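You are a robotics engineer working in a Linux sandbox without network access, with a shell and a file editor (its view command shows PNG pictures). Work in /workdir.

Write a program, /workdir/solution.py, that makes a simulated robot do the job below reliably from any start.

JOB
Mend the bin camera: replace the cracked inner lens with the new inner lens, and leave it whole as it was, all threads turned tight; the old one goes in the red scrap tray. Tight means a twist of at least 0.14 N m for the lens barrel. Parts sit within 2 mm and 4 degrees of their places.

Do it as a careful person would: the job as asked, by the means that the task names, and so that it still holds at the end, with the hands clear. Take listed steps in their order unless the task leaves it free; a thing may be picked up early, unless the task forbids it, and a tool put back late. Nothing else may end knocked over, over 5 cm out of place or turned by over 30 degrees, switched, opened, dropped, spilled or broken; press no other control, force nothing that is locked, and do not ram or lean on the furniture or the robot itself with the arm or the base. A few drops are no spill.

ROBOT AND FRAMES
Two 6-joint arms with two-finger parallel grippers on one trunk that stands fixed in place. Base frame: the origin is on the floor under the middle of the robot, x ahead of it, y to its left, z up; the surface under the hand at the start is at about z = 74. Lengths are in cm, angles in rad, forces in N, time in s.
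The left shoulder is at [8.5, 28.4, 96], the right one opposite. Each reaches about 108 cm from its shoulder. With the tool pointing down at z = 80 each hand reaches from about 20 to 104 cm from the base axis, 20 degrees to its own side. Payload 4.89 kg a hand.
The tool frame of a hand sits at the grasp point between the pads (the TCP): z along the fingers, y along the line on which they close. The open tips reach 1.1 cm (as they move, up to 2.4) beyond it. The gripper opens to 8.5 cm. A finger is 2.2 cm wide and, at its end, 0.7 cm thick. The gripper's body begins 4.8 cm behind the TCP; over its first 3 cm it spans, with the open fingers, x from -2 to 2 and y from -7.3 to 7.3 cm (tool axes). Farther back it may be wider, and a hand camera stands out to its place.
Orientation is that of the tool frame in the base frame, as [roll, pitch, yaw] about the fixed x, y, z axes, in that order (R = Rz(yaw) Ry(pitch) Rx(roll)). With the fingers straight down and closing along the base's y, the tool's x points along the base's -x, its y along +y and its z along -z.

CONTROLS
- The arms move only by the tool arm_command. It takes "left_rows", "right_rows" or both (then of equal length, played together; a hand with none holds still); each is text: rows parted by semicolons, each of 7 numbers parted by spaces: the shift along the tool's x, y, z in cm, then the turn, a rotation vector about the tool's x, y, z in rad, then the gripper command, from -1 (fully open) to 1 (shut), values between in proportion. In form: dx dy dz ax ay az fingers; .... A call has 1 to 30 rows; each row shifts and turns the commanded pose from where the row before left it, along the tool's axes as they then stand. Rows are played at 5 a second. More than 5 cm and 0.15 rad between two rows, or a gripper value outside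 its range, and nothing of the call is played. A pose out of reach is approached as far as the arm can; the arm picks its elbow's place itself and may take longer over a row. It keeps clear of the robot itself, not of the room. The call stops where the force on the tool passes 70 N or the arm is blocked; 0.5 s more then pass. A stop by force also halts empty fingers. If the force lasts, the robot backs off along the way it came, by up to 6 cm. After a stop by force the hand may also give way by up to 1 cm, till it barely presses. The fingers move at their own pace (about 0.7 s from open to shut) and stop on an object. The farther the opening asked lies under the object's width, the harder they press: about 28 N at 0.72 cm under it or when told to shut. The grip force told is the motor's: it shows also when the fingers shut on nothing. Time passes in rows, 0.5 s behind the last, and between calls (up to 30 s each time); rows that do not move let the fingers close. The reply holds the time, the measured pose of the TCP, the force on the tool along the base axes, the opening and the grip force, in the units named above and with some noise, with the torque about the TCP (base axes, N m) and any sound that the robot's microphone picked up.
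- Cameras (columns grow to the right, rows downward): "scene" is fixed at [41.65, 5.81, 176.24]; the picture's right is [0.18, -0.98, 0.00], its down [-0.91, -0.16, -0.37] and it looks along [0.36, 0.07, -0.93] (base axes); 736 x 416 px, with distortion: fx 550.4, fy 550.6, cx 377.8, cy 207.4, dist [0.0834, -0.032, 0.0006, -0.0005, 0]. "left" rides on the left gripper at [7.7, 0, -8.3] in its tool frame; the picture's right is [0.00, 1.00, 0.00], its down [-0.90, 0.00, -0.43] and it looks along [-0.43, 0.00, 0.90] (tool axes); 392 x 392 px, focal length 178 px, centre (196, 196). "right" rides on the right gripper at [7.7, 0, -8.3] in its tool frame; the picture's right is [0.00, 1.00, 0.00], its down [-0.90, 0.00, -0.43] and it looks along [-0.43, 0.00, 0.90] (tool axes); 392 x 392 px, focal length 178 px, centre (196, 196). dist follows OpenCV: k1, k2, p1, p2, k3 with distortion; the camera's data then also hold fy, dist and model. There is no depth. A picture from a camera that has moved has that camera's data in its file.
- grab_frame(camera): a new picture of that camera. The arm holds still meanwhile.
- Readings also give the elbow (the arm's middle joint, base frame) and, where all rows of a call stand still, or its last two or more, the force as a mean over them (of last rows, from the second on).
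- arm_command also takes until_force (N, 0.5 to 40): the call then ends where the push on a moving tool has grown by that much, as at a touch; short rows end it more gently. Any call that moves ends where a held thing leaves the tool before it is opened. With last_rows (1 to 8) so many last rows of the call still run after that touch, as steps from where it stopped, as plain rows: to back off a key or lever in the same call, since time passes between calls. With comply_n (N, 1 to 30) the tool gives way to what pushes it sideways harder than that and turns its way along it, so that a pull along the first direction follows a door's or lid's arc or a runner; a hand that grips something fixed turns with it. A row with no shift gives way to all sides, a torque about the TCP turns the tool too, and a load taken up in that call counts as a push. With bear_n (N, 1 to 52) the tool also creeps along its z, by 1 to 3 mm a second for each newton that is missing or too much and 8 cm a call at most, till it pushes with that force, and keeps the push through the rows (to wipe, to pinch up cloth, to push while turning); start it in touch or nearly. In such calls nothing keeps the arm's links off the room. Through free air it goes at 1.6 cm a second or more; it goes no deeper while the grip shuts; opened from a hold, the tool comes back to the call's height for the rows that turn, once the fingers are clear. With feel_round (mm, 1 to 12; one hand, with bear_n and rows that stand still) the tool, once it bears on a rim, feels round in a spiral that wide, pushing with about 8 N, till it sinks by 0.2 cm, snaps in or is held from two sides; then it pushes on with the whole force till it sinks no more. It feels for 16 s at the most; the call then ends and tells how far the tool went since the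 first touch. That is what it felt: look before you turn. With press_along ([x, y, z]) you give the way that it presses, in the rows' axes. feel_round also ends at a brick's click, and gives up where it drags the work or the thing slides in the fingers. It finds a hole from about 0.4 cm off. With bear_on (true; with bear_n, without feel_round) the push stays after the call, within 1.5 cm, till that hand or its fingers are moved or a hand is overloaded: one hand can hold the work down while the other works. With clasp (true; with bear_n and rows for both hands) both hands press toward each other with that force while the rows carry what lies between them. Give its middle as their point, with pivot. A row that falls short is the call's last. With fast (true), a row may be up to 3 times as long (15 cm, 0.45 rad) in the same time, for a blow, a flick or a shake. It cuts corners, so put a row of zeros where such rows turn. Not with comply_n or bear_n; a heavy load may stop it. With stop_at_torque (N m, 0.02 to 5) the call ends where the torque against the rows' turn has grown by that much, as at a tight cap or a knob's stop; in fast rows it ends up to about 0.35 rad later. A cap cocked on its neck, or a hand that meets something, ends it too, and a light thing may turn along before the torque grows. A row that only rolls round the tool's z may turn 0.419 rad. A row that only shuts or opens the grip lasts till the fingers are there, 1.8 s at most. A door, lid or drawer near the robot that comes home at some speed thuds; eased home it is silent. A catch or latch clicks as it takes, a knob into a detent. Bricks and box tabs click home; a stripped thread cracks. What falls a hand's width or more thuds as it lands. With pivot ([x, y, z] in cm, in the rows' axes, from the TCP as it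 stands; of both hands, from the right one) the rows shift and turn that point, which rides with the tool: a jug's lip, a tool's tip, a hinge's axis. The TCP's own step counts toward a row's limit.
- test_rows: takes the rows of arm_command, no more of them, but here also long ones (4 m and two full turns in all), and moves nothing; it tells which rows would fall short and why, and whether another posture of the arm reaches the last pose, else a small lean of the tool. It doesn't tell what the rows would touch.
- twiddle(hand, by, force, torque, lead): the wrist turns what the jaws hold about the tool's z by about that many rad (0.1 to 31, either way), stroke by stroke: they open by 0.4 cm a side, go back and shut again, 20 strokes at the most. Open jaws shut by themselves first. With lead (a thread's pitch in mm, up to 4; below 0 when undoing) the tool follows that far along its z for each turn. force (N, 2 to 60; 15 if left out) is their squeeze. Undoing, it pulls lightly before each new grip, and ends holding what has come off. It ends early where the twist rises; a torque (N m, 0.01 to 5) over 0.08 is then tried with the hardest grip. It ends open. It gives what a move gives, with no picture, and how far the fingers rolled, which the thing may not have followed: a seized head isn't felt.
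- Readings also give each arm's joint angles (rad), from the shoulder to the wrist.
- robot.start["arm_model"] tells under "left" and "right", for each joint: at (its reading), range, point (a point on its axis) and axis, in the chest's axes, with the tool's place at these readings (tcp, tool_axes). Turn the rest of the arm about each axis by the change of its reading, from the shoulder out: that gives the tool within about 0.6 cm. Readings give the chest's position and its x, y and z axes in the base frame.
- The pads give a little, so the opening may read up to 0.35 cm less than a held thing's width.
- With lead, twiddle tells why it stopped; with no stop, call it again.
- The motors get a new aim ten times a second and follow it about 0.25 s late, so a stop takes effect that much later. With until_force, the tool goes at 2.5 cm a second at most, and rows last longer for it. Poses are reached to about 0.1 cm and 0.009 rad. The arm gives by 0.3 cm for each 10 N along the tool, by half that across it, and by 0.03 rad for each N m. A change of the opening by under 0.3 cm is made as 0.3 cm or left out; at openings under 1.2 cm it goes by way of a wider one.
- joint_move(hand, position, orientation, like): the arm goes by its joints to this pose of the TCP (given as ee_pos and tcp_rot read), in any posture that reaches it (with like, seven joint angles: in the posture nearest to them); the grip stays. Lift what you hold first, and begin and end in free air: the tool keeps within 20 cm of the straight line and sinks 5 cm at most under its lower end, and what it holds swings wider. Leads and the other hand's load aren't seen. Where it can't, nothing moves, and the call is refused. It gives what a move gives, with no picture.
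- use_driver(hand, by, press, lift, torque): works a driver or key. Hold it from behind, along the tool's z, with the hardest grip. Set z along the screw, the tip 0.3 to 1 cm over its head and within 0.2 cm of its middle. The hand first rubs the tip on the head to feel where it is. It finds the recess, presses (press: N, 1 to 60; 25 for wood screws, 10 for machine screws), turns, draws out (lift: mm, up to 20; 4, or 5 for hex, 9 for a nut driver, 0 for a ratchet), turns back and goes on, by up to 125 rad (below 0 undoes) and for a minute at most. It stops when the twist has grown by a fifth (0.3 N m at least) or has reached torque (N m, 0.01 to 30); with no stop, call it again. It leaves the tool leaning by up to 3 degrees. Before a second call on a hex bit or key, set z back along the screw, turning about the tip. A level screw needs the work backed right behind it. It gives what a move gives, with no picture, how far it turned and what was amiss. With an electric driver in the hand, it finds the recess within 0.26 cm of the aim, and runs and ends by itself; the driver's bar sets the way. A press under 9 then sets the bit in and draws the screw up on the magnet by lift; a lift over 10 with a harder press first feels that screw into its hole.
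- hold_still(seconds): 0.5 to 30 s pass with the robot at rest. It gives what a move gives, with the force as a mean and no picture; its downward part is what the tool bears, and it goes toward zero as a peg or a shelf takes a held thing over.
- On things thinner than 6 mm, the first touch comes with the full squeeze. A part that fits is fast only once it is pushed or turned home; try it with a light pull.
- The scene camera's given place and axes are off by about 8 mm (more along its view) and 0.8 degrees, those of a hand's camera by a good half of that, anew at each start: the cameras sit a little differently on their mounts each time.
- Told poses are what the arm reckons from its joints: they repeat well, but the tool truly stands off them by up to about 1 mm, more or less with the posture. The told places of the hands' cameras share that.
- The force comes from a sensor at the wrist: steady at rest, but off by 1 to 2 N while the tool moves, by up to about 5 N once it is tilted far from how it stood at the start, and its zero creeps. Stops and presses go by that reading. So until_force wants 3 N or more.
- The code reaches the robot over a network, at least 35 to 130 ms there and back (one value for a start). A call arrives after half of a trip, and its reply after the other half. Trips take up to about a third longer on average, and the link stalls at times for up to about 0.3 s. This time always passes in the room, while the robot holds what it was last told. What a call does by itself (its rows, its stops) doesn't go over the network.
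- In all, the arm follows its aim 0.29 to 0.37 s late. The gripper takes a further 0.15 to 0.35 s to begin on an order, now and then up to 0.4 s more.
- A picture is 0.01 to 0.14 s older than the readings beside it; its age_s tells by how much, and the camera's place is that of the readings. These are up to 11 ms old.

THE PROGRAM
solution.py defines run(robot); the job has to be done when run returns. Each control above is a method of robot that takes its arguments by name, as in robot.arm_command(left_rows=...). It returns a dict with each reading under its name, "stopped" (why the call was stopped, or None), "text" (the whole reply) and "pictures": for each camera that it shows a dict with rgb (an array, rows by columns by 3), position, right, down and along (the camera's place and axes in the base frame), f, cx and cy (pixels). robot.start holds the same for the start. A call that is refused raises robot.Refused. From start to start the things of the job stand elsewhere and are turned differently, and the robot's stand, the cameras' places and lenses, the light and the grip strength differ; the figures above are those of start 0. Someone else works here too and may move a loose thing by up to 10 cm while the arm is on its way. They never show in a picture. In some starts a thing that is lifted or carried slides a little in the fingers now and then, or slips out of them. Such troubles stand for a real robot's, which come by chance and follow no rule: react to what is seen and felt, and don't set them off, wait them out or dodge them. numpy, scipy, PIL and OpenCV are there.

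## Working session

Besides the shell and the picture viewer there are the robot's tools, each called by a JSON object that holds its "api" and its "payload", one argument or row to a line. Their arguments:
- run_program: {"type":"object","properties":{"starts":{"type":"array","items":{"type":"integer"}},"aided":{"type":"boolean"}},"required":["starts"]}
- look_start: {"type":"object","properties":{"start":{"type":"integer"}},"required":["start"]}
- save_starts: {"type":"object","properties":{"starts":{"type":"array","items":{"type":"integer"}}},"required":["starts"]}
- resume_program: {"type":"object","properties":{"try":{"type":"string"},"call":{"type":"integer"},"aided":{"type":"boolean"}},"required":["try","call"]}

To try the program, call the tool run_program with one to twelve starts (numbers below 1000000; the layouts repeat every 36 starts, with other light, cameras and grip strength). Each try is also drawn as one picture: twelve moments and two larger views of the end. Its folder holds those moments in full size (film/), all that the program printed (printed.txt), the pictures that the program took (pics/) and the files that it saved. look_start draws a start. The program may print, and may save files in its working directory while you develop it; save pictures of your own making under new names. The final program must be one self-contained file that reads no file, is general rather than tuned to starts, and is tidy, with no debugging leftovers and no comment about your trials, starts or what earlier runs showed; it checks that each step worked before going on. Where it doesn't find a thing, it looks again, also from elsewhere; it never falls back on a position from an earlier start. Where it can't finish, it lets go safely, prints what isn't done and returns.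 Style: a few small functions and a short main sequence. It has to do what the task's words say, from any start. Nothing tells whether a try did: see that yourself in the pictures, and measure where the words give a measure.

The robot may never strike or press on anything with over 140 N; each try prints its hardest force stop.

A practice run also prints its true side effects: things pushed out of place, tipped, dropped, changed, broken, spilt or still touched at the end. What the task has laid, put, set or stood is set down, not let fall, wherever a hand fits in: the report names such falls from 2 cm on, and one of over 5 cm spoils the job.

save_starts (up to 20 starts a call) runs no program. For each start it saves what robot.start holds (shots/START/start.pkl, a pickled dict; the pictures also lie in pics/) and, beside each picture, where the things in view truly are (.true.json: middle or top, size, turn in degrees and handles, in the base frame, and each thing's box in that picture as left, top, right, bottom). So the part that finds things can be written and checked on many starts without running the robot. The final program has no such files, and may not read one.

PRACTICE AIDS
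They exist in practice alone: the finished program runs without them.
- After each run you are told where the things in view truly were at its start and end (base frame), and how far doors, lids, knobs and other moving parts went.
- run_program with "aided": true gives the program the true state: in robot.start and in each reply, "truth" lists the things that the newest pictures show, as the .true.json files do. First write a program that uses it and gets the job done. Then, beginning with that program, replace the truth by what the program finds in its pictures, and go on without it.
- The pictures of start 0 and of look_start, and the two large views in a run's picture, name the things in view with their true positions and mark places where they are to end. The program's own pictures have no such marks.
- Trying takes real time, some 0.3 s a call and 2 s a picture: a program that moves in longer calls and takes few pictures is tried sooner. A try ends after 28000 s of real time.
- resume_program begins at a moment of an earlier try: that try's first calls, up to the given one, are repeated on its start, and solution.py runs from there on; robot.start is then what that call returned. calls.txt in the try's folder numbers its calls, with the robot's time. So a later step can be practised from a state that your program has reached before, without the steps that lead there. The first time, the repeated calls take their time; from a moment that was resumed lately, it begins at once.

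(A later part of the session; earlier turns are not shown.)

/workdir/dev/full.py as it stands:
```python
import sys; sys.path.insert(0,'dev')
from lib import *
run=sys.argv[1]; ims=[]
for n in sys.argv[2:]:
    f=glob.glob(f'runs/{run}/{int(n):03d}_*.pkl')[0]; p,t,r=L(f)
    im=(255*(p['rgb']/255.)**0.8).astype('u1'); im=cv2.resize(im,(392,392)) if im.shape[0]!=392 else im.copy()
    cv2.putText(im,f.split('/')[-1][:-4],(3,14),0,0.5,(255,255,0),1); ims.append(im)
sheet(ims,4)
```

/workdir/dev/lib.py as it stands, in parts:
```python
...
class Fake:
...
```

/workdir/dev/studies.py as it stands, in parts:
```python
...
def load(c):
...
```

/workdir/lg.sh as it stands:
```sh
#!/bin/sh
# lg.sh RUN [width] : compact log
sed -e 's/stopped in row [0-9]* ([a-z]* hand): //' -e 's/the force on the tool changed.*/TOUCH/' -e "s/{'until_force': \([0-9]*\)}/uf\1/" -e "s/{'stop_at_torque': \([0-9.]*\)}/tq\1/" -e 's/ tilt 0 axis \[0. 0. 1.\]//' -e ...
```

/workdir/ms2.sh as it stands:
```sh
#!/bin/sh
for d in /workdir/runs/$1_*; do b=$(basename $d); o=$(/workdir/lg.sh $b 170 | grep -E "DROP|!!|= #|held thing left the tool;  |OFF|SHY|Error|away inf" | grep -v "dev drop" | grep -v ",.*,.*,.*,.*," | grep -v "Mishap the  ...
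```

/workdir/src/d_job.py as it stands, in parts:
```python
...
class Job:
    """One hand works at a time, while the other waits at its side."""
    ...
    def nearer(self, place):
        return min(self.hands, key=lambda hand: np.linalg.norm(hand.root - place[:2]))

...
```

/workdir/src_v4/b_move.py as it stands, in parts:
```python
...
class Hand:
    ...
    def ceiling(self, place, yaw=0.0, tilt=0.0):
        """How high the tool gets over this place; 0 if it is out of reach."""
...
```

{"api": "run_program", "payload": {
  "starts": [271,171,1070,1071,1072,1073,1074,1075,1076,1077],
  "aided": true
}}

```text
start 271: the program ran to its end; ended at 1071 s after 529 calls; force stops 0; side effects: none; picture: runs/030_start271/film.png
truly, at the start (base frame, cm): inner lens middle [83.8, 7.3, 74.9], turned -68.0 degrees; light filter middle [77.5, 5.0, 84.1], turned -90.0 degrees; lens barrel middle [77.5, 5.0, 82.0], turned -90.0 degrees; red scrap tray top [80.5, -30.0, 74.4], turned 90.0 degrees
truly, at the end (base frame, cm): light filter middle [77.5, 5.0, 84.1], turned -125.0 degrees; lens barrel middle [77.5, 5.0, 82.0], turned 46.0 degrees; cracked inner lens middle [80.5, -30.2, 75.3], turned -62.0 degrees; red scrap tray top [80.5, -30.2, 74.4], turned 91.0 degrees
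The new lens is fitted, the barrel is tight and the cracked lens is in the tray.

start 171: the program ran to its end; ended at 955 s after 500 calls; force stops 0; side effects: none; picture: runs/030_start171/film.png
truly, at the start (base frame, cm): inner lens middle [87.0, 4.3, 74.9], turned 77.0 degrees; light filter middle [77.5, 0.0, 84.1], turned -90.0 degrees; lens barrel middle [77.5, 0.0, 82.0], turned -90.0 degrees; red scrap tray top [80.5, -35.0, 74.4], turned 90.0 degrees
truly, at the end (base frame, cm): inner lens middle [77.5, 0.0, 80.2], turned 167.0 degrees; outer lens middle [77.5, 0.0, 82.8], turned -55.0 degrees; light filter middle [77.5, 0.0, 84.1], turned -44.0 degrees; lens barrel middle [77.5, 0.0, 82.0], turned 127.0 degrees; cracked inner lens middle [80.5, -35.0, 75.3], turned 3.0 degrees; red scrap tray top [80.5, -35.0, 74.4], turned 90.0 degrees
The new lens is fitted, the barrel is tight and the cracked lens is in the tray.

start 1070: the program ran to its end; ended at 180 s after 81 calls; force stops 0; side effects: none; picture: runs/030_start1070/film.png
truly, at the start (base frame, cm): inner lens middle [93.3, 19.1, 74.9], turned 126.0 degrees; light filter middle [87.5, 5.0, 84.1], turned -90.0 degrees; lens barrel middle [87.5, 5.0, 82.0], turned -90.0 degrees; red scrap tray top [90.5, -30.0, 74.4], turned 90.0 degrees
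truly, at the end (base frame, cm): inner lens middle [93.3, 19.1, 74.9], turned 126.0 degrees; iris ring middle [87.5, 5.0, 81.5], turned -90.0 degrees; outer lens middle [87.5, 5.0, 82.8], turned -90.0 degrees; light filter middle [87.5, 5.0, 84.1], turned -90.0 degrees; lens barrel middle [75.9, 5.0, 77.4], turned -20.0 degrees; cracked inner lens middle [87.5, 5.0, 80.2], turned -90.0 degrees; red scrap tray top [90.5, -30.0, 74.4], turned 90.0 degrees
Stopped: a part lies out of reach. Not done: taking off the rings; scrapping the cracked lens; fitting the new lens, the rings and the barrel.

start 1071: the program ran to its end; ended at 685 s after 365 calls; force stops 0; side effects: none; picture: runs/030_start1071/film.png
truly, at the start (base frame, cm): inner lens middle [87.0, 4.3, 74.9], turned 77.0 degrees; light filter middle [77.5, 0.0, 84.1], turned -90.0 degrees; lens barrel middle [77.5, 0.0, 82.0], turned -90.0 degrees; red scrap tray top [80.5, -35.0, 74.4], turned 90.0 degrees
truly, at the end (base frame, cm): inner lens middle [77.5, 0.0, 80.2], turned 42.0 degrees; light filter middle [77.5, 0.0, 84.1], turned -101.0 degrees; lens barrel middle [77.5, 0.0, 82.0], turned 126.0 degrees; cracked inner lens middle [80.4, -34.9, 75.3], turned -63.0 degrees; red scrap tray top [80.5, -35.0, 74.4], turned 90.0 degrees
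The new lens is fitted, the barrel is tight and the cracked lens is in the tray.

start 1072: the program ran to its end; ended at 609 s after 337 calls; force stops 0; side effects: none; picture: runs/030_start1072/film.png
truly, at the start (base frame, cm): inner lens middle [76.1, 12.2, 74.9], turned 54.0 degrees; light filter middle [87.5, -5.0, 84.1], turned -90.0 degrees; lens barrel middle [87.5, -5.0, 82.0], turned -90.0 degrees; red scrap tray top [90.5, -40.0, 74.4], turned 90.0 degrees
truly, at the end (base frame, cm): inner lens middle [87.5, -5.0, 80.2], turned 41.0 degrees; light filter middle [87.4, -5.0, 84.1], turned -38.0 degrees; lens barrel middle [87.5, -5.0, 82.0], turned 126.0 degrees; cracked inner lens middle [90.4, -40.1, 75.3], turned -16.0 degrees; red scrap tray top [90.5, -40.0, 74.4], turned 90.0 degrees
The new lens is fitted, the barrel is tight and the cracked lens is in the tray.

start 1073: the program ran to its end; ended at 756 s after 393 calls; force stops 0; side effects: none; picture: runs/030_start1073/film.png
truly, at the start (base frame, cm): inner lens middle [76.5, 31.9, 74.9], turned 107.0 degrees; light filter middle [77.5, 15.0, 84.1], turned -90.0 degrees; lens barrel middle [77.5, 15.0, 82.0], turned -90.0 degrees; red scrap tray top [80.5, -20.0, 74.4], turned 90.0 degrees
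truly, at the end (base frame, cm): light filter middle [77.5, 15.0, 84.1], turned -130.0 degrees; lens barrel middle [77.5, 15.0, 82.0], turned 125.0 degrees; cracked inner lens middle [80.4, -20.0, 75.3], turned -116.0 degrees; red scrap tray top [80.5, -20.0, 74.4], turned 90.0 degrees
The new lens is fitted, the barrel is tight and the cracked lens is in the tray.

start 1074: the program ran to its end; ended at 490 s after 236 calls; force stops 0; side effects: cm cracked on the floor; picture: runs/030_start1074/film.png
truly, at the start (base frame, cm): inner lens middle [85.1, 39.0, 74.9], turned 66.0 degrees; light filter middle [87.5, 15.0, 84.1], turned -90.0 degrees; lens barrel middle [87.5, 15.0, 82.0], turned -90.0 degrees; red scrap tray top [90.5, -20.0, 74.4], turned 90.0 degrees
truly, at the end (base frame, cm): iris ring middle [80.1, -3.0, 74.9], turned -103.0 degrees; light filter middle [75.1, 5.0, 74.9], turned -169.0 degrees
Stopped: the cracked lens is nowhere to be seen. Not done: scrapping the cracked lens; fitting the new lens, the rings and the barrel.

start 1075: the program ran to its end; ended at 780 s after 404 calls; force stops 0; side effects: none; picture: runs/030_start1075/film.png
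truly, at the start (base frame, cm): inner lens middle [82.3, 27.5, 74.9], turned 140.0 degrees; light filter middle [87.5, 10.0, 84.1], turned -90.0 degrees; lens barrel middle [87.5, 10.0, 82.0], turned -90.0 degrees; red scrap tray top [90.5, -25.0, 74.4], turned 90.0 degrees
truly, at the end (base frame, cm): light filter middle [87.5, 10.0, 84.1], turned -130.0 degrees; lens barrel middle [87.5, 10.0, 82.0], turned 126.0 degrees; cracked inner lens middle [90.3, -25.0, 75.3], turned 84.0 degrees; red scrap tray top [90.5, -25.0, 74.4], turned 90.0 degrees
The new lens is fitted, the barrel is tight and the cracked lens is in the tray.

start 1076: the program ran to its end; ended at 1173 s after 598 calls; force stops 0; side effects: none; picture: runs/030_start1076/film.png
truly, at the start (base frame, cm): inner lens middle [59.6, 34.1, 74.9], turned 159.0 degrees; light filter middle [72.5, 15.0, 84.1], turned -90.0 degrees; lens barrel middle [72.5, 15.0, 82.0], turned -90.0 degrees; red scrap tray top [75.5, -20.0, 74.4], turned 90.0 degrees; scrap tray middle [75.5, -20.0, 75.5], turned -90.0 degrees
truly, at the end (base frame, cm): light filter middle [72.5, 15.0, 84.1], turned 93.0 degrees; lens barrel middle [72.5, 15.0, 82.0], turned 114.0 degrees; cracked inner lens middle [75.3, -20.0, 75.3], turned 165.0 degrees; red scrap tray top [75.5, -20.0, 74.4], turned 90.0 degrees
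The new lens is fitted, the barrel is tight and the cracked lens is in the tray.

start 1077: the program ran to its end; ended at 2100 s after 1002 calls; force stops 0; side effects: cm cracked was dropped, not set down; picture: runs/030_start1077/film.png
truly, at the start (base frame, cm): inner lens middle [77.0, 23.6, 74.9], turned 170.0 degrees; light filter middle [87.5, -5.0, 84.1], turned -90.0 degrees; lens barrel middle [87.5, -5.0, 82.0], turned -90.0 degrees; red scrap tray top [90.5, -40.0, 74.4], turned 90.0 degrees
truly, at the end (base frame, cm): inner lens middle [77.0, 23.6, 74.9], turned 170.0 degrees; iris ring middle [81.0, -23.1, 74.9], turned -100.0 degrees; outer lens middle [75.0, -15.0, 74.9], turned -7.0 degrees; light filter middle [76.0, 4.9, 74.9], turned 6.0 degrees; lens barrel middle [76.0, -5.0, 77.4], turned -13.0 degrees; cracked inner lens middle [89.1, -42.9, 75.3], turned -101.0 degrees; red scrap tray top [90.7, -39.8, 74.4], turned 90.0 degrees; scrap tray middle [90.7, -39.8, 75.5], turned -90.0 degrees; parts bin middle [114.5, -57.0, 80.2], turned -94.0 degrees; leaflet middle [112.6, -4.8, 87.3], turned -93.0 degrees
^^^^^^^^^^^^
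  File "solution.py", line 609, in look
    view = hand.look()
  File "solution.py", line 306, in look
    picture = self.robot.grab_frame(camera=self.side)["pictures"][self.side]
              ~~~~~~~~~~~~~~~~~~~~~^^^^^^^^^^^^^^^^^^
  File "solution.py", line 1121, in grab_frame
    rep = s.r.grab_frame(camera=camera); s._t(rep); _S["n"] += 1
                                         ~~~~^^^^^
  File "solution.py", line 1107, in _t
    if _S["calls"] > _BUDGET: raise RuntimeError("dev budget")
                              ^^^^^^^^^^^^^^^^^^^^^^^^^^^^^^^^
RuntimeError: dev budget
```

```bash
cd /workdir && ./lg.sh 030_start1070 200; ./lg.sh 030_start1074 170 | sed -n '/scrap/,$p' | head -40
```

```text
   0 0.0 survey l
   3 8.3 calibrate l lens barrel
  15 32.5 = #5 miss 0.34 err [0.09 0.04 0. ] true [87.5 5. 82. ] [0.524, 0.141, 0.557, -0.0, 0.001, -0.001]
  15 32.5 find_new_lens l [<<run_path>.View object at 0x7f53fa1a49d0>, <<run_path>.View object at 0x7f53fa169400>, <<run_path>.View object at 0x7f53fa1a87d0>, <<run_path>.View object at 0x7f53fa1a8910
  18 36.3 new#6 miss 0.04 err [-0.06 0. -0.03] true [93.3 19.1 74.9]
  18 36.3 take_off_barrel l
  18 36.3 unscrew l
  21 46.8 > l uf5 [87.61, 5.03, 84.0] F [-0.5, -0.3, 0.1] Mz 0.0 w 7.44 
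  23 56.2 > l tq0.5 [87.55, 5.06, 84.12] F [-1.9, 0.1, 2.5] Mz -0.02 w 4.48 
  24 59.5 > l tq0.5 [87.56, 5.05, 84.14] F [-1.1, 0.3, 3.1] Mz -0.03 w 4.48 
  30 71.6 > l tq0.25 [87.59, 5.07, 84.26] F [-8.9, 2.2, 2.8] Mz -0.03 w 4.48 
  31 72.8 > l  [87.59, 5.06, 84.26] F [-8.0, 2.1, 2.4] Mz -0.02 w 4.48 
  36 84.3 > l tq0.25 [87.58, 5.04, 84.37] F [0.2, -0.4, 2.0] Mz -0.03 w 4.55 
  42 96.3 > l tq0.25 [87.59, 5.02, 84.41] F [-0.5, -0.3, 2.1] Mz -0.02 w 4.59 
  48 108.4 > l tq0.25 [87.58, 5.03, 84.48] F [-2.9, 1.1, 2.7] Mz -0.03 w 4.59 
  49 110.5 > l uf5 [87.58, 5.03, 84.48] F [-1.5, 0.4, -1.3] Mz 0.0 w 4.59 TOUCH
  55 123.2 > l tq0.25 [87.53, 5.08, 84.51] F [-0.2, -0.1, 2.7] Mz -0.02 w 4.55 
  56 125.3 > l uf5 [87.53, 5.04, 84.95] F [-0.6, 0.0, -0.9] Mz 0.0 w 4.55 
  58 127.9 see#7 lens barrel away 0.24 miss 0.73 err [0.17 -0.07 0.08] true [87.4 4.9 90.3]
  58 127.9 hold [0. 0. 2.28]
  58 127.9 set_aside l lens barrel
  58 127.9 put_down l lens barrel [76. 5.]
  62 140.7 > l uf3 [76.04, 4.98, 79.48] F [0.1, -0.7, 0.4] Mz 0.03 w 4.55 TOUCH
  64 142.2 see#8 lens barrel away 0.18 miss 0.34 err [-0.01 0.08 -0.05] true [75.9 5. 77.4]
  65 143.9 take_off_rings l
  65 143.9 calibrate l light filter
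  76 168.0 = #12 miss 0.14 err [0.05 -0. 0. ] true [87.5 5. 84.1] [0.388, 0.143, 0.47, 0.002, -0.009, -0.004]
  76 168.0 set_aside l light filter
  76 168.0 approach l light filter left
  77 170.2 !! Stuck a part lies out of reach
  77 170.2 withdraw l
  77 170.2 free_hand l
  81 180.3 END real 112 {'inner lens': ([93.3, 19.1, 74.9], 0), 'iris ring': ([87.5, 5.0, 81.5], 0), 'outer lens': ([87.5, 5.0, 82.8], 0), 'light filter': ([87.5, 5.0, 84.1], 0), 'lens barrel': ([75.9
 127 242.4 scrap l
 127 242.4 approach l cracked lens right
 128 243.5 grasp [87.45 14.97 82.25] yaw-b 0.00 tilt 0.00
 131 248.0 see#25 cracked lens away 0.05 miss 0.20 err [-0.1 -0.04 0. ] true [87.5 15. 80.2]
 133 251.5 > l uf5 [87.43, 14.94, 82.29] F [0.3, 0.0, 0.5] Mz 0.01 w 6.45 
 134 251.5 see#26 cracked lens away 0.11 miss 0.12 err [0.01 -0.08 0. ] true [87.5 15. 80.2]
 135 252.7 close_on l cracked lens
 137 254.3 see#27 cracked lens away 0.02 miss 0.14 err [-0. -0.06 0. ] true [87.5 15. 80.2]
 137 254.3 put_down l cracked lens [71. -4.] 0.0
 138 255.8 DROP cracked lens row 4 of 12 tilt 0.0
 139 258.5 !! Mishap dev drop
 139 258.5 free_hand l
 140 260.4 > l  [82.98, 9.77, 84.63] F [0.5, 0.5, 0.1] Mz 0.02 w 0.0 ['heard: thud']
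 143 264.8 take_stock l
 143 264.8 study l cracked lens
 231 478.4 !! Stuck the cracked lens is nowhere to be seen
 231 478.4 withdraw l
 231 478.4 free_hand l
 236 490.5 END real 267 {'red scrap tray': ([90.5, -20.0, 74.4], None)}
```

```bash
cd /workdir && ./lg.sh 030_start1077 170 | sed -n '/scrap/,$p' | head -120; ./ms2.sh 030 20
```

```text
 127 242.2 scrap r
 127 242.2 approach r cracked lens right
 128 243.4 grasp [87.52 -4.98 82.25] yaw-b 0.00 tilt 0.00
 131 248.1 see#25 cracked lens away 0.04 miss 0.08 err [-0.02 0.02 0. ] true [87.5 -5. 80.2]
 133 251.5 > r uf5 [87.54, -5.02, 82.29] F [-0.5, -0.6, 0.5] Mz 0.01 w 6.41 
 134 251.5 see#26 cracked lens away 0.03 miss 0.13 err [0.01 0.03 0. ] true [87.5 -5. 80.2]
 135 252.7 close_on r cracked lens
 137 254.3 see#27 cracked lens away 0.05 miss 0.15 err [-0. -0.02 0. ] true [87.5 -5. 80.2]
 138 254.3 SPOKES [4, 5, 6]
 139 255.8 DROP cracked lens row 13 of 15 tilt 0.0
 140 260.4 !! Mishap dev drop
 140 260.4 free_hand r
 144 266.8 take_stock r
 144 266.8 study r cracked lens
 163 306.7 = #35 miss 0.16 err [-0.03 0.02 0.1 ] true [88.9 -43.1 75.3] tilt 0 axis [0.08 -0. 1. ] 
 163 306.7 scrap r
 163 306.7 approach r cracked lens right
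 163 306.7 study r cracked lens
 182 350.4 = #42 miss 0.16 err [-0.02 0. 0.07] true [88.9 -43.1 75.3] tilt 0 axis [0.02 -0. 1. ] 
 183 352.6 grasp [88.88 -43.1 77.42] yaw-b 0.00 tilt 0.00
 186 360.4 > r uf5 [88.91, -43.08, 78.77] F [0.0, 0.7, 1.3] Mz 0.01 w 6.41 TOUCH
 187 361.7 study r cracked lens
 206 402.0 = #49 miss 0.19 err [-0.03 0.01 0.11] true [88.9 -43.1 75.3] tilt 0 axis [0.11 0.05 0.99] 
 207 404.4 grasp [88.87 -43.09 77.46] yaw-b 0.00 tilt 0.00
 210 412.3 > r uf5 [88.91, -43.09, 78.76] F [-0.3, 0.3, 1.6] Mz 0.02 w 6.41 TOUCH
 211 413.6 study r cracked lens
 230 453.6 = #56 miss 0.17 err [0.03 0.02 0.08] true [88.9 -43.1 75.3] tilt 0 axis [0.08 0.01 1. ] 
 231 455.9 grasp [88.93 -43.08 77.43] yaw-b 0.00 tilt 0.00
 234 463.6 > r uf5 [88.94, -43.08, 78.81] F [-0.5, -0.2, 1.5] Mz 0.01 w 6.41 TOUCH
 235 464.8 study r cracked lens
 254 505.4 = #63 miss 0.21 err [0.01 0.02 0.1 ] true [88.9 -43.1 75.3] tilt 0 axis [0.1 0.01 0.99] 
 255 507.5 grasp [88.91 -43.08 77.45] yaw-b 0.00 tilt 0.00
 258 515.2 > r uf5 [88.87, -43.08, 78.8] F [-0.9, -0.2, 1.8] Mz 0.0 w 6.41 TOUCH
 259 516.5 !! Mishap the cracked lens could not be got between the fingers
 259 516.5 free_hand r
 261 518.7 take_stock r
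 261 518.7 study r cracked lens
 280 557.8 = #70 miss 0.17 err [0.03 0.01 0.11] true [88.9 -43.1 75.3] tilt 0 axis [0.09 0.02 1. ] 
 280 557.8 scrap r
 280 557.8 approach r cracked lens right
 280 557.8 study r cracked lens
 299 601.6 = #77 miss 0.17 err [0.04 0.03 0.07] true [88.9 -43.1 75.3] tilt 0 axis [0.06 0.01 1. ] 
 300 603.4 grasp [88.94 -43.07 77.42] yaw-b 0.00 tilt 0.00
 303 611.1 > r uf5 [88.99, -43.09, 78.77] F [0.0, 0.5, 2.1] Mz 0.01 w 6.41 TOUCH
 304 612.4 study r cracked lens
 323 653.2 = #84 miss 0.18 err [-0.03 0.01 0.09] true [89. -43.1 75.3] tilt 0 axis [0.09 0.02 1. ] 
 324 655.0 grasp [88.97 -43.09 77.44] yaw-b 0.00 tilt 0.00
 327 662.8 > r uf5 [89.0, -43.09, 78.77] F [-0.2, -0.7, 1.1] Mz 0.01 w 6.41 TOUCH
 328 664.0 study r cracked lens
 347 703.7 = #91 miss 0.17 err [-0.01 0.01 0.1 ] true [89. -43.1 75.3] tilt 0 axis [0.08 0.03 1. ] 
 348 706.1 grasp [88.99 -43.09 77.45] yaw-b 0.00 tilt 0.00
 351 713.9 > r uf5 [88.96, -43.09, 78.76] F [-0.6, 0.0, 1.4] Mz 0.01 w 6.41 TOUCH
 352 715.1 study r cracked lens
 371 755.6 = #98 miss 0.18 err [-0.02 0.01 0.11] true [89. -43.1 75.3] tilt 0 axis [0.1 0.01 0.99] 
 372 758.0 grasp [88.98 -43.09 77.46] yaw-b 0.00 tilt 0.00
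 375 765.8 > r uf5 [89.02, -43.05, 78.8] F [-0.8, -0.2, 1.1] Mz 0.02 w 6.41 TOUCH
 376 767.0 !! Mishap the cracked lens could not be got between the fingers
 376 767.0 free_hand r
 378 769.3 take_stock r
 378 769.3 study r cracked lens
 397 807.9 = #105 miss 0.18 err [-0.02 0.02 0.08] true [89. -43.1 75.3] tilt 0 axis [0.09 0.02 1. ] 
 397 807.9 scrap r
 397 807.9 approach r cracked lens right
 397 807.9 study r cracked lens
 416 851.3 = #112 miss 0.16 err [-0.01 0.01 0.08] true [89. -43.1 75.3] tilt 0 axis [0.07 0.01 1. ] 
 417 853.8 grasp [88.99 -43.09 77.43] yaw-b 0.00 tilt 0.00
 420 861.5 > r uf5 [89.08, -43.08, 78.74] F [-0.7, -0.3, 0.7] Mz 0.01 w 6.41 TOUCH
 421 862.8 study r cracked lens
 440 902.4 = #119 miss 0.18 err [-0.02 0.03 0.09] true [89. -43.1 75.3] tilt 0 axis [0.07 -0. 1. ] 
 441 904.2 grasp [88.98 -43.07 77.44] yaw-b 0.00 tilt 0.00
 444 912.0 > r uf5 [89.02, -43.17, 78.75] F [-0.6, -0.8, 1.5] Mz 0.0 w 6.43 TOUCH
 445 913.3 study r cracked lens
 464 953.6 = #126 miss 0.19 err [0.02 -0.04 0.08] true [89. -43. 75.3] tilt 0 axis [0.08 0.01 1. ] 
 465 955.8 grasp [89.02 -43.04 77.43] yaw-b 0.00 tilt 0.00
 468 963.6 > r uf5 [89.06, -43.08, 78.77] F [-0.7, 0.5, 2.5] Mz 0.0 w 6.41 TOUCH
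 469 964.9 study r cracked lens
 488 1005.5 = #133 miss 0.17 err [0.03 -0.04 0.1 ] true [89. -43. 75.3] tilt 0 axis [0.09 0.03 1. ] 
 489 1007.8 grasp [89.03 -43.04 77.45] yaw-b 0.00 tilt 0.00
 492 1015.6 > r uf5 [89.05, -43.02, 78.76] F [-0.9, 0.3, 3.1] Mz 0.0 w 6.41 TOUCH
 493 1016.9 !! Mishap the cracked lens could not be got between the fingers
 493 1016.9 free_hand r
 495 1019.1 take_stock r
 495 1019.1 study r cracked lens
 514 1058.1 = #140 miss 0.20 err [-0.05 -0.04 0.11] true [89.1 -43. 75.3] tilt 0 axis [0.1 0.04 0.99] 
 514 1058.1 scrap r
 514 1058.1 approach r cracked lens right
 514 1058.1 study r cracked lens
 533 1101.1 = #147 miss 0.18 err [-0.05 -0.02 0.11] true [89.1 -43. 75.3] tilt 0 axis [0.1 0. 1. ] 
 534 1103.5 grasp [89.05 -43.02 77.46] yaw-b 0.00 tilt 0.00
 537 1111.3 > r uf5 [89.08, -43.02, 78.78] F [-0.3, 0.0, 1.7] Mz 0.01 w 6.41 TOUCH
 538 1112.5 study r cracked lens
 557 1152.3 = #154 miss 0.17 err [-0.05 -0.05 0.1 ] true [89.1 -43. 75.3] tilt 0 axis [0.07 0.03 1. ] 
 558 1154.0 grasp [89.05 -43.05 77.45] yaw-b 0.00 tilt 0.00
 561 1161.8 > r uf5 [89.01, -43.08, 78.77] F [-1.1, 0.4, 2.0] Mz -0.01 w 6.41 TOUCH
 562 1163.1 study r cracked lens
 581 1203.1 = #161 miss 0.17 err [-0.02 -0.03 0.09] true [89.1 -43. 75.3] tilt 0 axis [0.06 0.01 1. ] 
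 582 1204.8 grasp [89.08 -43.03 77.44] yaw-b 0.00 tilt 0.00
 585 1212.6 > r uf5 [89.08, -43.07, 78.75] F [-0.6, 0.3, 3.0] Mz 0.01 w 6.43 TOUCH
 586 1213.9 study r cracked lens
 605 1253.8 = #168 miss 0.20 err [0. 0. 0.12] true [89.1 -43. 75.3] tilt 0 axis [0.12 0.03 0.99] 
 606 1256.2 grasp [89.1 -43. 77.47] yaw-b 0.00 tilt 0.00
 609 1264.0 > r uf5 [89.11, -43.05, 78.76] F [-0.5, -0.1, 1.8] Mz -0.01 w 6.43 TOUCH
 610 1265.3 !! Mishap the cracked lens could not be got between the fingers
 610 1265.3 free_hand r
 612 1267.5 take_stock r
 612 1267.5 study r cracked lens
 631 1306.4 = #175 miss 0.18 err [-0.01 0.02 0.08] true [89.1 -43. 75.3] tilt 0 axis [0.09 0.02 1. ] 
 631 1306.4 scrap r
 631 1306.4 approach r cracked lens right
 631 1306.4 study r cracked lens
 650 1349.8 = #182 miss 0.20 err [0. -0.01 0.11] true [89.1 -43. 75.3] tilt 0 axis [0.13 0.02 0.99] 
 651 1352.3 grasp [89.1 -43.01 77.46] yaw-b 0.00 tilt 0.00
 654 1360.1 > r uf5 [89.1, -43.0, 78.8] F [0.1, 0.0, 1.6] Mz 0.0 w 6.41 TOUCH
 655 1361.4 study r cracked lens
 674 1401.6 = #189 miss 0.22 err [0. -0. 0.1] true [89.1 -43. 75.3] tilt 0 axis [0.09 0.02 1. ] 
 675 1404.0 grasp [89.1 -43. 77.45] yaw-b 0.00 tilt 0.00
 678 1411.7 > r uf5 [89.15, -43.03, 78.78] F [-0.3, 0.1, 1.6] Mz 0.0 w 6.41 TOUCH
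 679 1412.9 study r cracked lens
 698 1453.6 = #196 miss 0.19 err [0. 0.01 0.1 ] true [89.1 -43. 75.3] tilt 0 axis [0.11 0.01 0.99] 
 699 1456.0 grasp [89.1 -42.99 77.45] yaw-b 0.00 tilt 0.00
== 030_start1070
  77 170.2 !! Stuck a part lies out of reach
== 030_start1071
 139 259.6 DROP cracked lens row 3 of 16 tilt 0.78
 140 261.7 !! Mishap the right arm fell short of a pose
 169 323.9 = #35 miss 0.17  true [65.2 18.6 74.9] 
== 030_start1072
 139 259.6 DROP cracked lens row 6 of 16 tilt 0.39
 140 262.1 !! Mishap the right arm fell short of a pose
 175 331.7 = #35 miss 0.10  true [67. -10.1 74.9] 
== 030_start1073
 138 255.4 DROP cracked lens row 6 of 13 tilt 0.0
 162 305.8 = #34 miss 0.12  true [78.2 7.5 79.5] tilt 0 axis [0.03 -0.01 1. ] 
 181 350.2 = #41 miss 0.14  true [78.2 7.5 79.5] tilt 0 axis [0.03 0.01 1. ] 
 218 442.0 = #48 miss 0.11  true [56.9 -15. 74.9] 
== 030_start1074
 138 255.8 DROP cracked lens row 4 of 12 tilt 0.0
 231 478.4 !! Stuck the cracked lens is nowhere to be seen
== 030_start1075
 138 262.9 DROP cracked lens row 5 of 10 tilt 0.39
 166 319.7 = #34 miss 0.13  true [79.7 19.5 74.9] tilt 0 axis [0.05 0. 1. ] 
 189 369.9 = #41 miss 0.14  true [79.7 19.5 74.9] tilt 0 axis [0.03 0.02 1. ] 
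 224 445.1 = #48 miss 0.06  true [60. 4. 74.9] 
== 030_start1076
 154 287.9 DROP cracked lens row 3 of 15 tilt 0.78
 155 290.0 !! Mishap the right arm fell short of a pose
 209 410.6 = #46 miss 0.15  true [72.6 -2.6 74.9] tilt 180 axis [0. 0. -1.] 
 233 460.2 = #53 miss 0.07  true [72.6 -2.6 74.9] tilt 180 axis [0. 0. -1.] 
 271 557.4 = #60 miss 0.38  true [54.7 -20. 75.8] tilt 90 axis [0.05 -1. 0.07] 
 308 642.8 = #67 miss 0.16  true [52.4 -14.4 74.9] 
 422 807.0 > l  [61.0, 14.96, 85.02] SLIP  
 446 851.2 = #104 miss 0.39  true [63.3 18.7 76.3] tilt 90 axis [0.57 0.82 0. ] 
 472 907.2 = #113 miss 0.37  true [63.3 18.7 76.3] tilt 90 axis [0.56 0.83 0. ] 
 506 975.6 = #120 miss 0.33  true [51.4 13.9 76.3] tilt 90 axis [-0.62 0.78 0.01] 
 540 1047.7 = #127 miss 0.59  true [52.4 13. 77.4] 
== 030_start1077
 139 255.8 DROP cracked lens row 13 of 15 tilt 0.0
 163 306.7 = #35 miss 0.16  true [88.9 -43.1 75.3] tilt 0 axis [0.08 -0. 1. ] 
 182 350.4 = #42 miss 0.16  true [88.9 -43.1 75.3] tilt 0 axis [0.02 -0. 1. ] 
 206 402.0 = #49 miss 0.19  true [88.9 -43.1 75.3] tilt 0 axis [0.11 0.05 0.99] 
 230 453.6 = #56 miss 0.17  true [88.9 -43.1 75.3] tilt 0 axis [0.08 0.01 1. ] 
 254 505.4 = #63 miss 0.21  true [88.9 -43.1 75.3] tilt 0 axis [0.1 0.01 0.99] 
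 259 516.5 !! Mishap the cracked lens could not be got between the fingers
 280 557.8 = #70 miss 0.17  true [88.9 -43.1 75.3] tilt 0 axis [0.09 0.02 1. ] 
 299 601.6 = #77 miss 0.17  true [88.9 -43.1 75.3] tilt 0 axis [0.06 0.01 1. ] 
 323 653.2 = #84 miss 0.18  true [89. -43.1 75.3] tilt 0 axis [0.09 0.02 1. ] 
 347 703.7 = #91 miss 0.17  true [89. -43.1 75.3] tilt 0 axis [0.08 0.03 1. ] 
 371 755.6 = #98 miss 0.18  true [89. -43.1 75.3] tilt 0 axis [0.1 0.01 0.99] 
 376 767.0 !! Mishap the cracked lens could not be got between the fingers
 397 807.9 = #105 miss 0.18  true [89. -43.1 75.3] tilt 0 axis [0.09 0.02 1. ] 
 416 851.3 = #112 miss 0.16  true [89. -43.1 75.3] tilt 0 axis [0.07 0.01 1. ] 
 440 902.4 = #119 miss 0.18  true [89. -43.1 75.3] tilt 0 axis [0.07 -0. 1. ] 
 464 953.6 = #126 miss 0.19  true [89. -43. 75.3] tilt 0 axis [0.08 0.01 1. ] 
 488 1005.5 = #133 miss 0.17  true [89. -43. 75.3] tilt 0 axis [0.09 0.03 1. ] 
 493 1016.9 !! Mishap the cracked lens could not be got between the fingers
 514 1058.1 = #140 miss 0.20  true [89.1 -43. 75.3] tilt 0 axis [0.1 0.04 0.99] 
== 030_start171
 139 261.0 DROP cracked lens row 5 of 16 tilt 0.78
 140 263.8 !! Mishap the right arm fell short of a pose
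 169 325.0 = #35 miss 0.20  true [70.1 -18.4 74.9] 
 219 410.6 > l  [86.94, 4.25, 80.66] SLIP  
 245 461.4 = #56 miss 0.15  true [85.5 3.6 74.9] 
 307 579.5 = #72 miss 0.26  true [73.1 -20.4 75.8] tilt 90 axis [-0.91 0.41 -0.05] 
 326 624.8 = #79 miss 0.32  true [73.1 -20.4 75.8] tilt 90 axis [-0.91 0.42 -0.02] 
 360 701.6 = #86 miss 0.17  true [60. -26.2 74.9] 
== 030_start271
 152 295.8 DROP cracked lens row 9 of 16 tilt 0.39
 178 361.0 = #39 miss 0.22  true [74.6 -14.5 74.9] 
 217 437.9 = #50 miss 0.18  true [76.2 -21.4 74.9] tilt 0 axis [0.03 0.02 1. ] 
 236 484.2 = #57 miss 0.19  true [76.2 -21.4 74.9] tilt 0 axis [0.03 0.02 1. ] 
 270 564.4 = #64 miss 0.12  true [60. -21.9 74.9] 
 408 791.5 = #101 miss 0.40  true [67.7 1.8 76.3] tilt 90 axis [-0.68 -0.74 -0. ] 
 434 849.4 = #110 miss 0.47  true [67.7 1.8 76.3] tilt 90 axis [-0.67 -0.74 -0.01] 
 470 933.2 = #117 miss 0.43  true [57.7 3.3 77.4] 
```

```bash
cd /workdir && cat > dev/reach.py <<'EOF'
import sys; sys.path.insert(0,'dev')
from lib import *
for n in range(36):
    job=Job(Fake(n)); T={}
    for f in glob.glob(f'shots/{n}/**/*.true.json',recursive=True):
        d=json.load(open(f)); d=d if isinstance(d,list) else d.get('things',d)
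        for x in d: T[x['name']]=np.array(x.get('centre',x.get('middle',x.get('top'))),float)
    b,l,t=T.get('lens barrel'),T.get('inner lens'),T.get('red scrap tray')
    main=job.nearer(b); c=lambda p:[round(h.ceiling(p),1) for h in job.hands] if p is not None else None
    print(n,b[:2],main.side,main.root,round(main.ceiling(b),2),'lens',l if l is None else l[:2],c(l),'tray',t if t is None else t[:2],c(t))
for x in (85,87.5,90,92.5): print(x,[round(job.hands[0].ceiling(np.array([x,y])),1) for y in (0,2.5,5,10,15)])
EOF
python3 dev/reach.py | sed 's/np.float64//g'
```

```text
0 [77.5 15. ] left [ 6. 42.] 120.47 lens [76.2 42.9] [(128.0), 0.0] tray [ 80.5 -20. ] [0.0, (118.7)]
1 [72.5 10. ] left [ 6. 42.] 123.86 lens [83.9 16.3] [(111.7), 0.0] tray [ 75.5 -25. ] [0.0, (126.5)]
2 [82.5 15. ] left [ 6. 42.] 113.33 lens [95.7 33.8] [(91.1), 0.0] tray [ 85.5 -20. ] [0.0, (110.9)]
3 [72.5 10. ] left [ 6. 42.] 123.86 lens [61.3 18.3] [(137.1), (112.1)] tray [ 75.5 -25. ] [0.0, (126.5)]
4 [77.5  0. ] left [ 6. 42.] 110.09 lens [72.2 18.7] [(128.0), (92.2)] tray [ 80.5 -35. ] [0.0, (122.6)]
5 [72.5 15. ] left [ 6. 42.] 126.25 lens [75.9 31.5] [(127.5), 0.0] tray [ 75.5 -20. ] [0.0, (124.9)]
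6 [82.5 10. ] left [ 6. 42.] 110.09 lens [93.  25.1] [(96.4), 0.0] tray [ 85.5 -25. ] [0.0, (113.0)]
7 [77.5 -5. ] right [  6. -42.] 114.37 lens [ 87.  -12.3] [0.0, (102.9)] tray [ 80.5 -40. ] [0.0, (123.0)]
8 [77.5  0. ] left [ 6. 42.] 110.09 lens [63.4  6.2] [(130.6), (122.4)] tray [ 80.5 -35. ] [0.0, (122.6)]
9 [87.5  5. ] left [ 6. 42.] 93.35 lens [85.1 27.7] [(114.6), 0.0] tray [ 90.5 -30. ] [0.0, (105.1)]
10 [77.5 15. ] left [ 6. 42.] 120.47 lens [70.2 32. ] [(133.1), 0.0] tray [ 80.5 -20. ] [0.0, (118.7)]
11 [87.5  5. ] left [ 6. 42.] 93.35 lens [76.5 11.4] [(119.9), (96.9)] tray [ 90.5 -30. ] [0.0, (105.1)]
12 [82.5  5. ] left [ 6. 42.] 105.9 lens [72.5 12.8] [(125.3), (103.1)] tray [ 85.5 -30. ] [0.0, (114.5)]
13 [72.5  5. ] left [ 6. 42.] 120.92 lens [65.  31.7] [(137.3), 0.0] tray [ 75.5 -30. ] [0.0, (127.6)]
14 [82.5 10. ] left [ 6. 42.] 110.09 lens [78.8 27.1] [(123.2), 0.0] tray [ 85.5 -25. ] [0.0, (113.0)]
15 [72.5  5. ] left [ 6. 42.] 120.92 lens [63.6 29.3] [(137.9), (82.6)] tray [ 75.5 -30. ] [0.0, (127.6)]
16 [87.5  5. ] left [ 6. 42.] 93.35 lens [84.5 23.5] [(114.1), 0.0] tray [ 90.5 -30. ] [0.0, (105.1)]
17 [72.5 10. ] left [ 6. 42.] 123.86 lens [74.8 26.1] [(127.5), 0.0] tray [ 75.5 -25. ] [0.0, (126.5)]
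18 [77.5 -5. ] right [  6. -42.] 114.37 lens [88.7  8.2] [(93.9), 0.0] tray [ 80.5 -40. ] [0.0, (123.0)]
19 [77.5  5. ] left [ 6. 42.] 114.37 lens [83.8  7.3] [(105.4), (78.5)] tray [ 80.5 -30. ] [0.0, (121.8)]
20 [72.5 10. ] left [ 6. 42.] 123.86 lens [59.6  6.5] [(133.7), (125.7)] tray [ 75.5 -25. ] [0.0, (126.5)]
21 [72.5  5. ] left [ 6. 42.] 120.92 lens [58.7 14.7] [(137.7), (119.1)] tray [ 75.5 -30. ] [0.0, (127.6)]
22 [82.5  5. ] left [ 6. 42.] 105.9 lens [71.8 14.5] [(126.8), (101.8)] tray [ 85.5 -30. ] [0.0, (114.5)]
23 [72.5  0. ] left [ 6. 42.] 117.29 lens [79.1 15.8] [(118.8), 0.0] tray [ 75.5 -35. ] [0.0, (128.3)]
24 [87.5 -5. ] right [  6. -42.] 93.35 lens [82.4 11.9] [(111.6), 0.0] tray [ 90.5 -40. ] [0.0, (106.9)]
25 [77.5  0. ] left [ 6. 42.] 110.09 lens [76.  23.2] [(125.4), 0.0] tray [ 80.5 -35. ] [0.0, (122.6)]
26 [87.5  5. ] left [ 6. 42.] 93.35 lens [93.3 19.1] [(90.4), 0.0] tray [ 90.5 -30. ] [0.0, (105.1)]
27 [77.5  0. ] left [ 6. 42.] 110.09 lens [86.9  4.3] [(94.3), 0.0] tray [ 80.5 -35. ] [0.0, (122.6)]
28 [87.5 -5. ] right [  6. -42.] 93.35 lens [76.1 12.2] [(120.8), (96.4)] tray [ 90.5 -40. ] [0.0, (106.9)]
29 [77.5 15. ] left [ 6. 42.] 120.47 lens [76.5 31.9] [(126.9), 0.0] tray [ 80.5 -20. ] [0.0, (118.7)]
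30 [87.5 15. ] left [ 6. 42.] 103.9 lens [85.1 39. ] [(116.5), 0.0] tray [ 90.5 -20. ] [0.0, (100.2)]
31 [87.5 10. ] left [ 6. 42.] 99.54 lens [82.3 27.5] [(118.7), 0.0] tray [ 90.5 -25. ] [0.0, (103.1)]
32 [72.5 15. ] left [ 6. 42.] 126.25 lens [59.6 34.1] [(141.2), 0.0] tray [ 75.5 -20. ] [0.0, (124.9)]
33 [87.5 -5. ] right [  6. -42.] 93.35 lens [77.  23.6] [(124.4), 0.0] tray [ 90.5 -40. ] [0.0, (106.9)]
34 [77.5 -5. ] right [  6. -42.] 114.37 lens [88.4 -0.1] [0.0, 0.0] tray [ 80.5 -40. ] [0.0, (123.0)]
35 [82.5  0. ] left [ 6. 42.] 100.33 lens [65.9 19.6] [(134.0), (103.7)] tray [ 85.5 -35. ] [0.0, (115.5)]
85 [(93.5), (97.3), (100.4), (105.3), (109.0)]
87.5 [(82.4), (89.0), (93.3), (99.5), (103.9)]
90 [0.0, 0.0, (81.6), (91.9), (97.6)]
92.5 [0.0, 0.0, 0.0, (76.7), (88.7)]
```

```bash
cd /workdir && grep -l "fell short" runs/02[2-9]*/log.txt; grep -h "!!" runs/02[3-8]*/log.txt | sed 's/.*!! //' | sort | uniq -c | sort -rn; python3 dev/full.py 030_start1077 29 30 31 32 33 34 35 36
```

```text
runs/022_start14/log.txt
runs/022_start19/log.txt
runs/022_start34/log.txt
      7 Mishap the iris ring does not go into its place
      6 Mishap the lens barrel has slid too far in the fingers
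      5 Mishap stopped in row 8 (left hand): the held thing left the tool; the commanded pose is now the measured one
      5 Mishap stopped in row 7 (left hand): the held thing left the tool; the commanded pose is now the measured one
      4 Mishap stopped in row 9 (left hand): the held thing left the tool; the commanded pose is now the measured one
      2 Mishap stopped in row 6 (left hand): the held thing left the tool; the commanded pose is now the measured one
      2 Mishap stopped in row 5 (right hand): the held thing left the tool; the commanded pose is now the measured one
      2 Mishap stopped in row 5 (left hand): the held thing left the tool; the commanded pose is now the measured one
      2 Mishap stopped in row 15 (left hand): the held thing left the tool; the commanded pose is now the measured one
      2 Mishap stopped in row 10 (right hand): the held thing left the tool; the commanded pose is now the measured one
      2 Mishap stopped in row 1 (left hand): the held thing left the tool; the commanded pose is now the measured one
      1 Stuck the light filter is nowhere to be seen
      1 Mishap the outer lens slipped out
      1 Mishap the cracked lens is not to be seen clearly
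      1 Mishap stopped in row 9 (right hand): the held thing left the tool; the commanded pose is now the measured one
      1 Mishap stopped in row 6 (right hand): the held thing left the tool; the commanded pose is now the measured one
      1 Mishap stopped in row 4 (left hand): the held thing left the tool; the commanded pose is now the measured one
      1 Mishap stopped in row 17 (right hand): the held thing left the tool; the commanded pose is now the measured one
      1 Mishap stopped in row 13 (right hand): the held thing left the tool; the commanded pose is now the measured one
      1 Mishap stopped in row 13 (left hand): the held thing left the tool; the commanded pose is now the measured one
      1 Mishap stopped in row 12 (right hand): the held thing left the tool; the commanded pose is now the measured one
      1 Mishap stopped in row 12 (left hand): the held thing left the tool; the commanded pose is now the measured one
      1 Mishap stopped in row 11 (right hand): the held thing left the tool; the commanded pose is now the measured one
      1 Mishap stopped in row 11 (left hand): the held thing left the tool; the commanded pose is now the measured one
```

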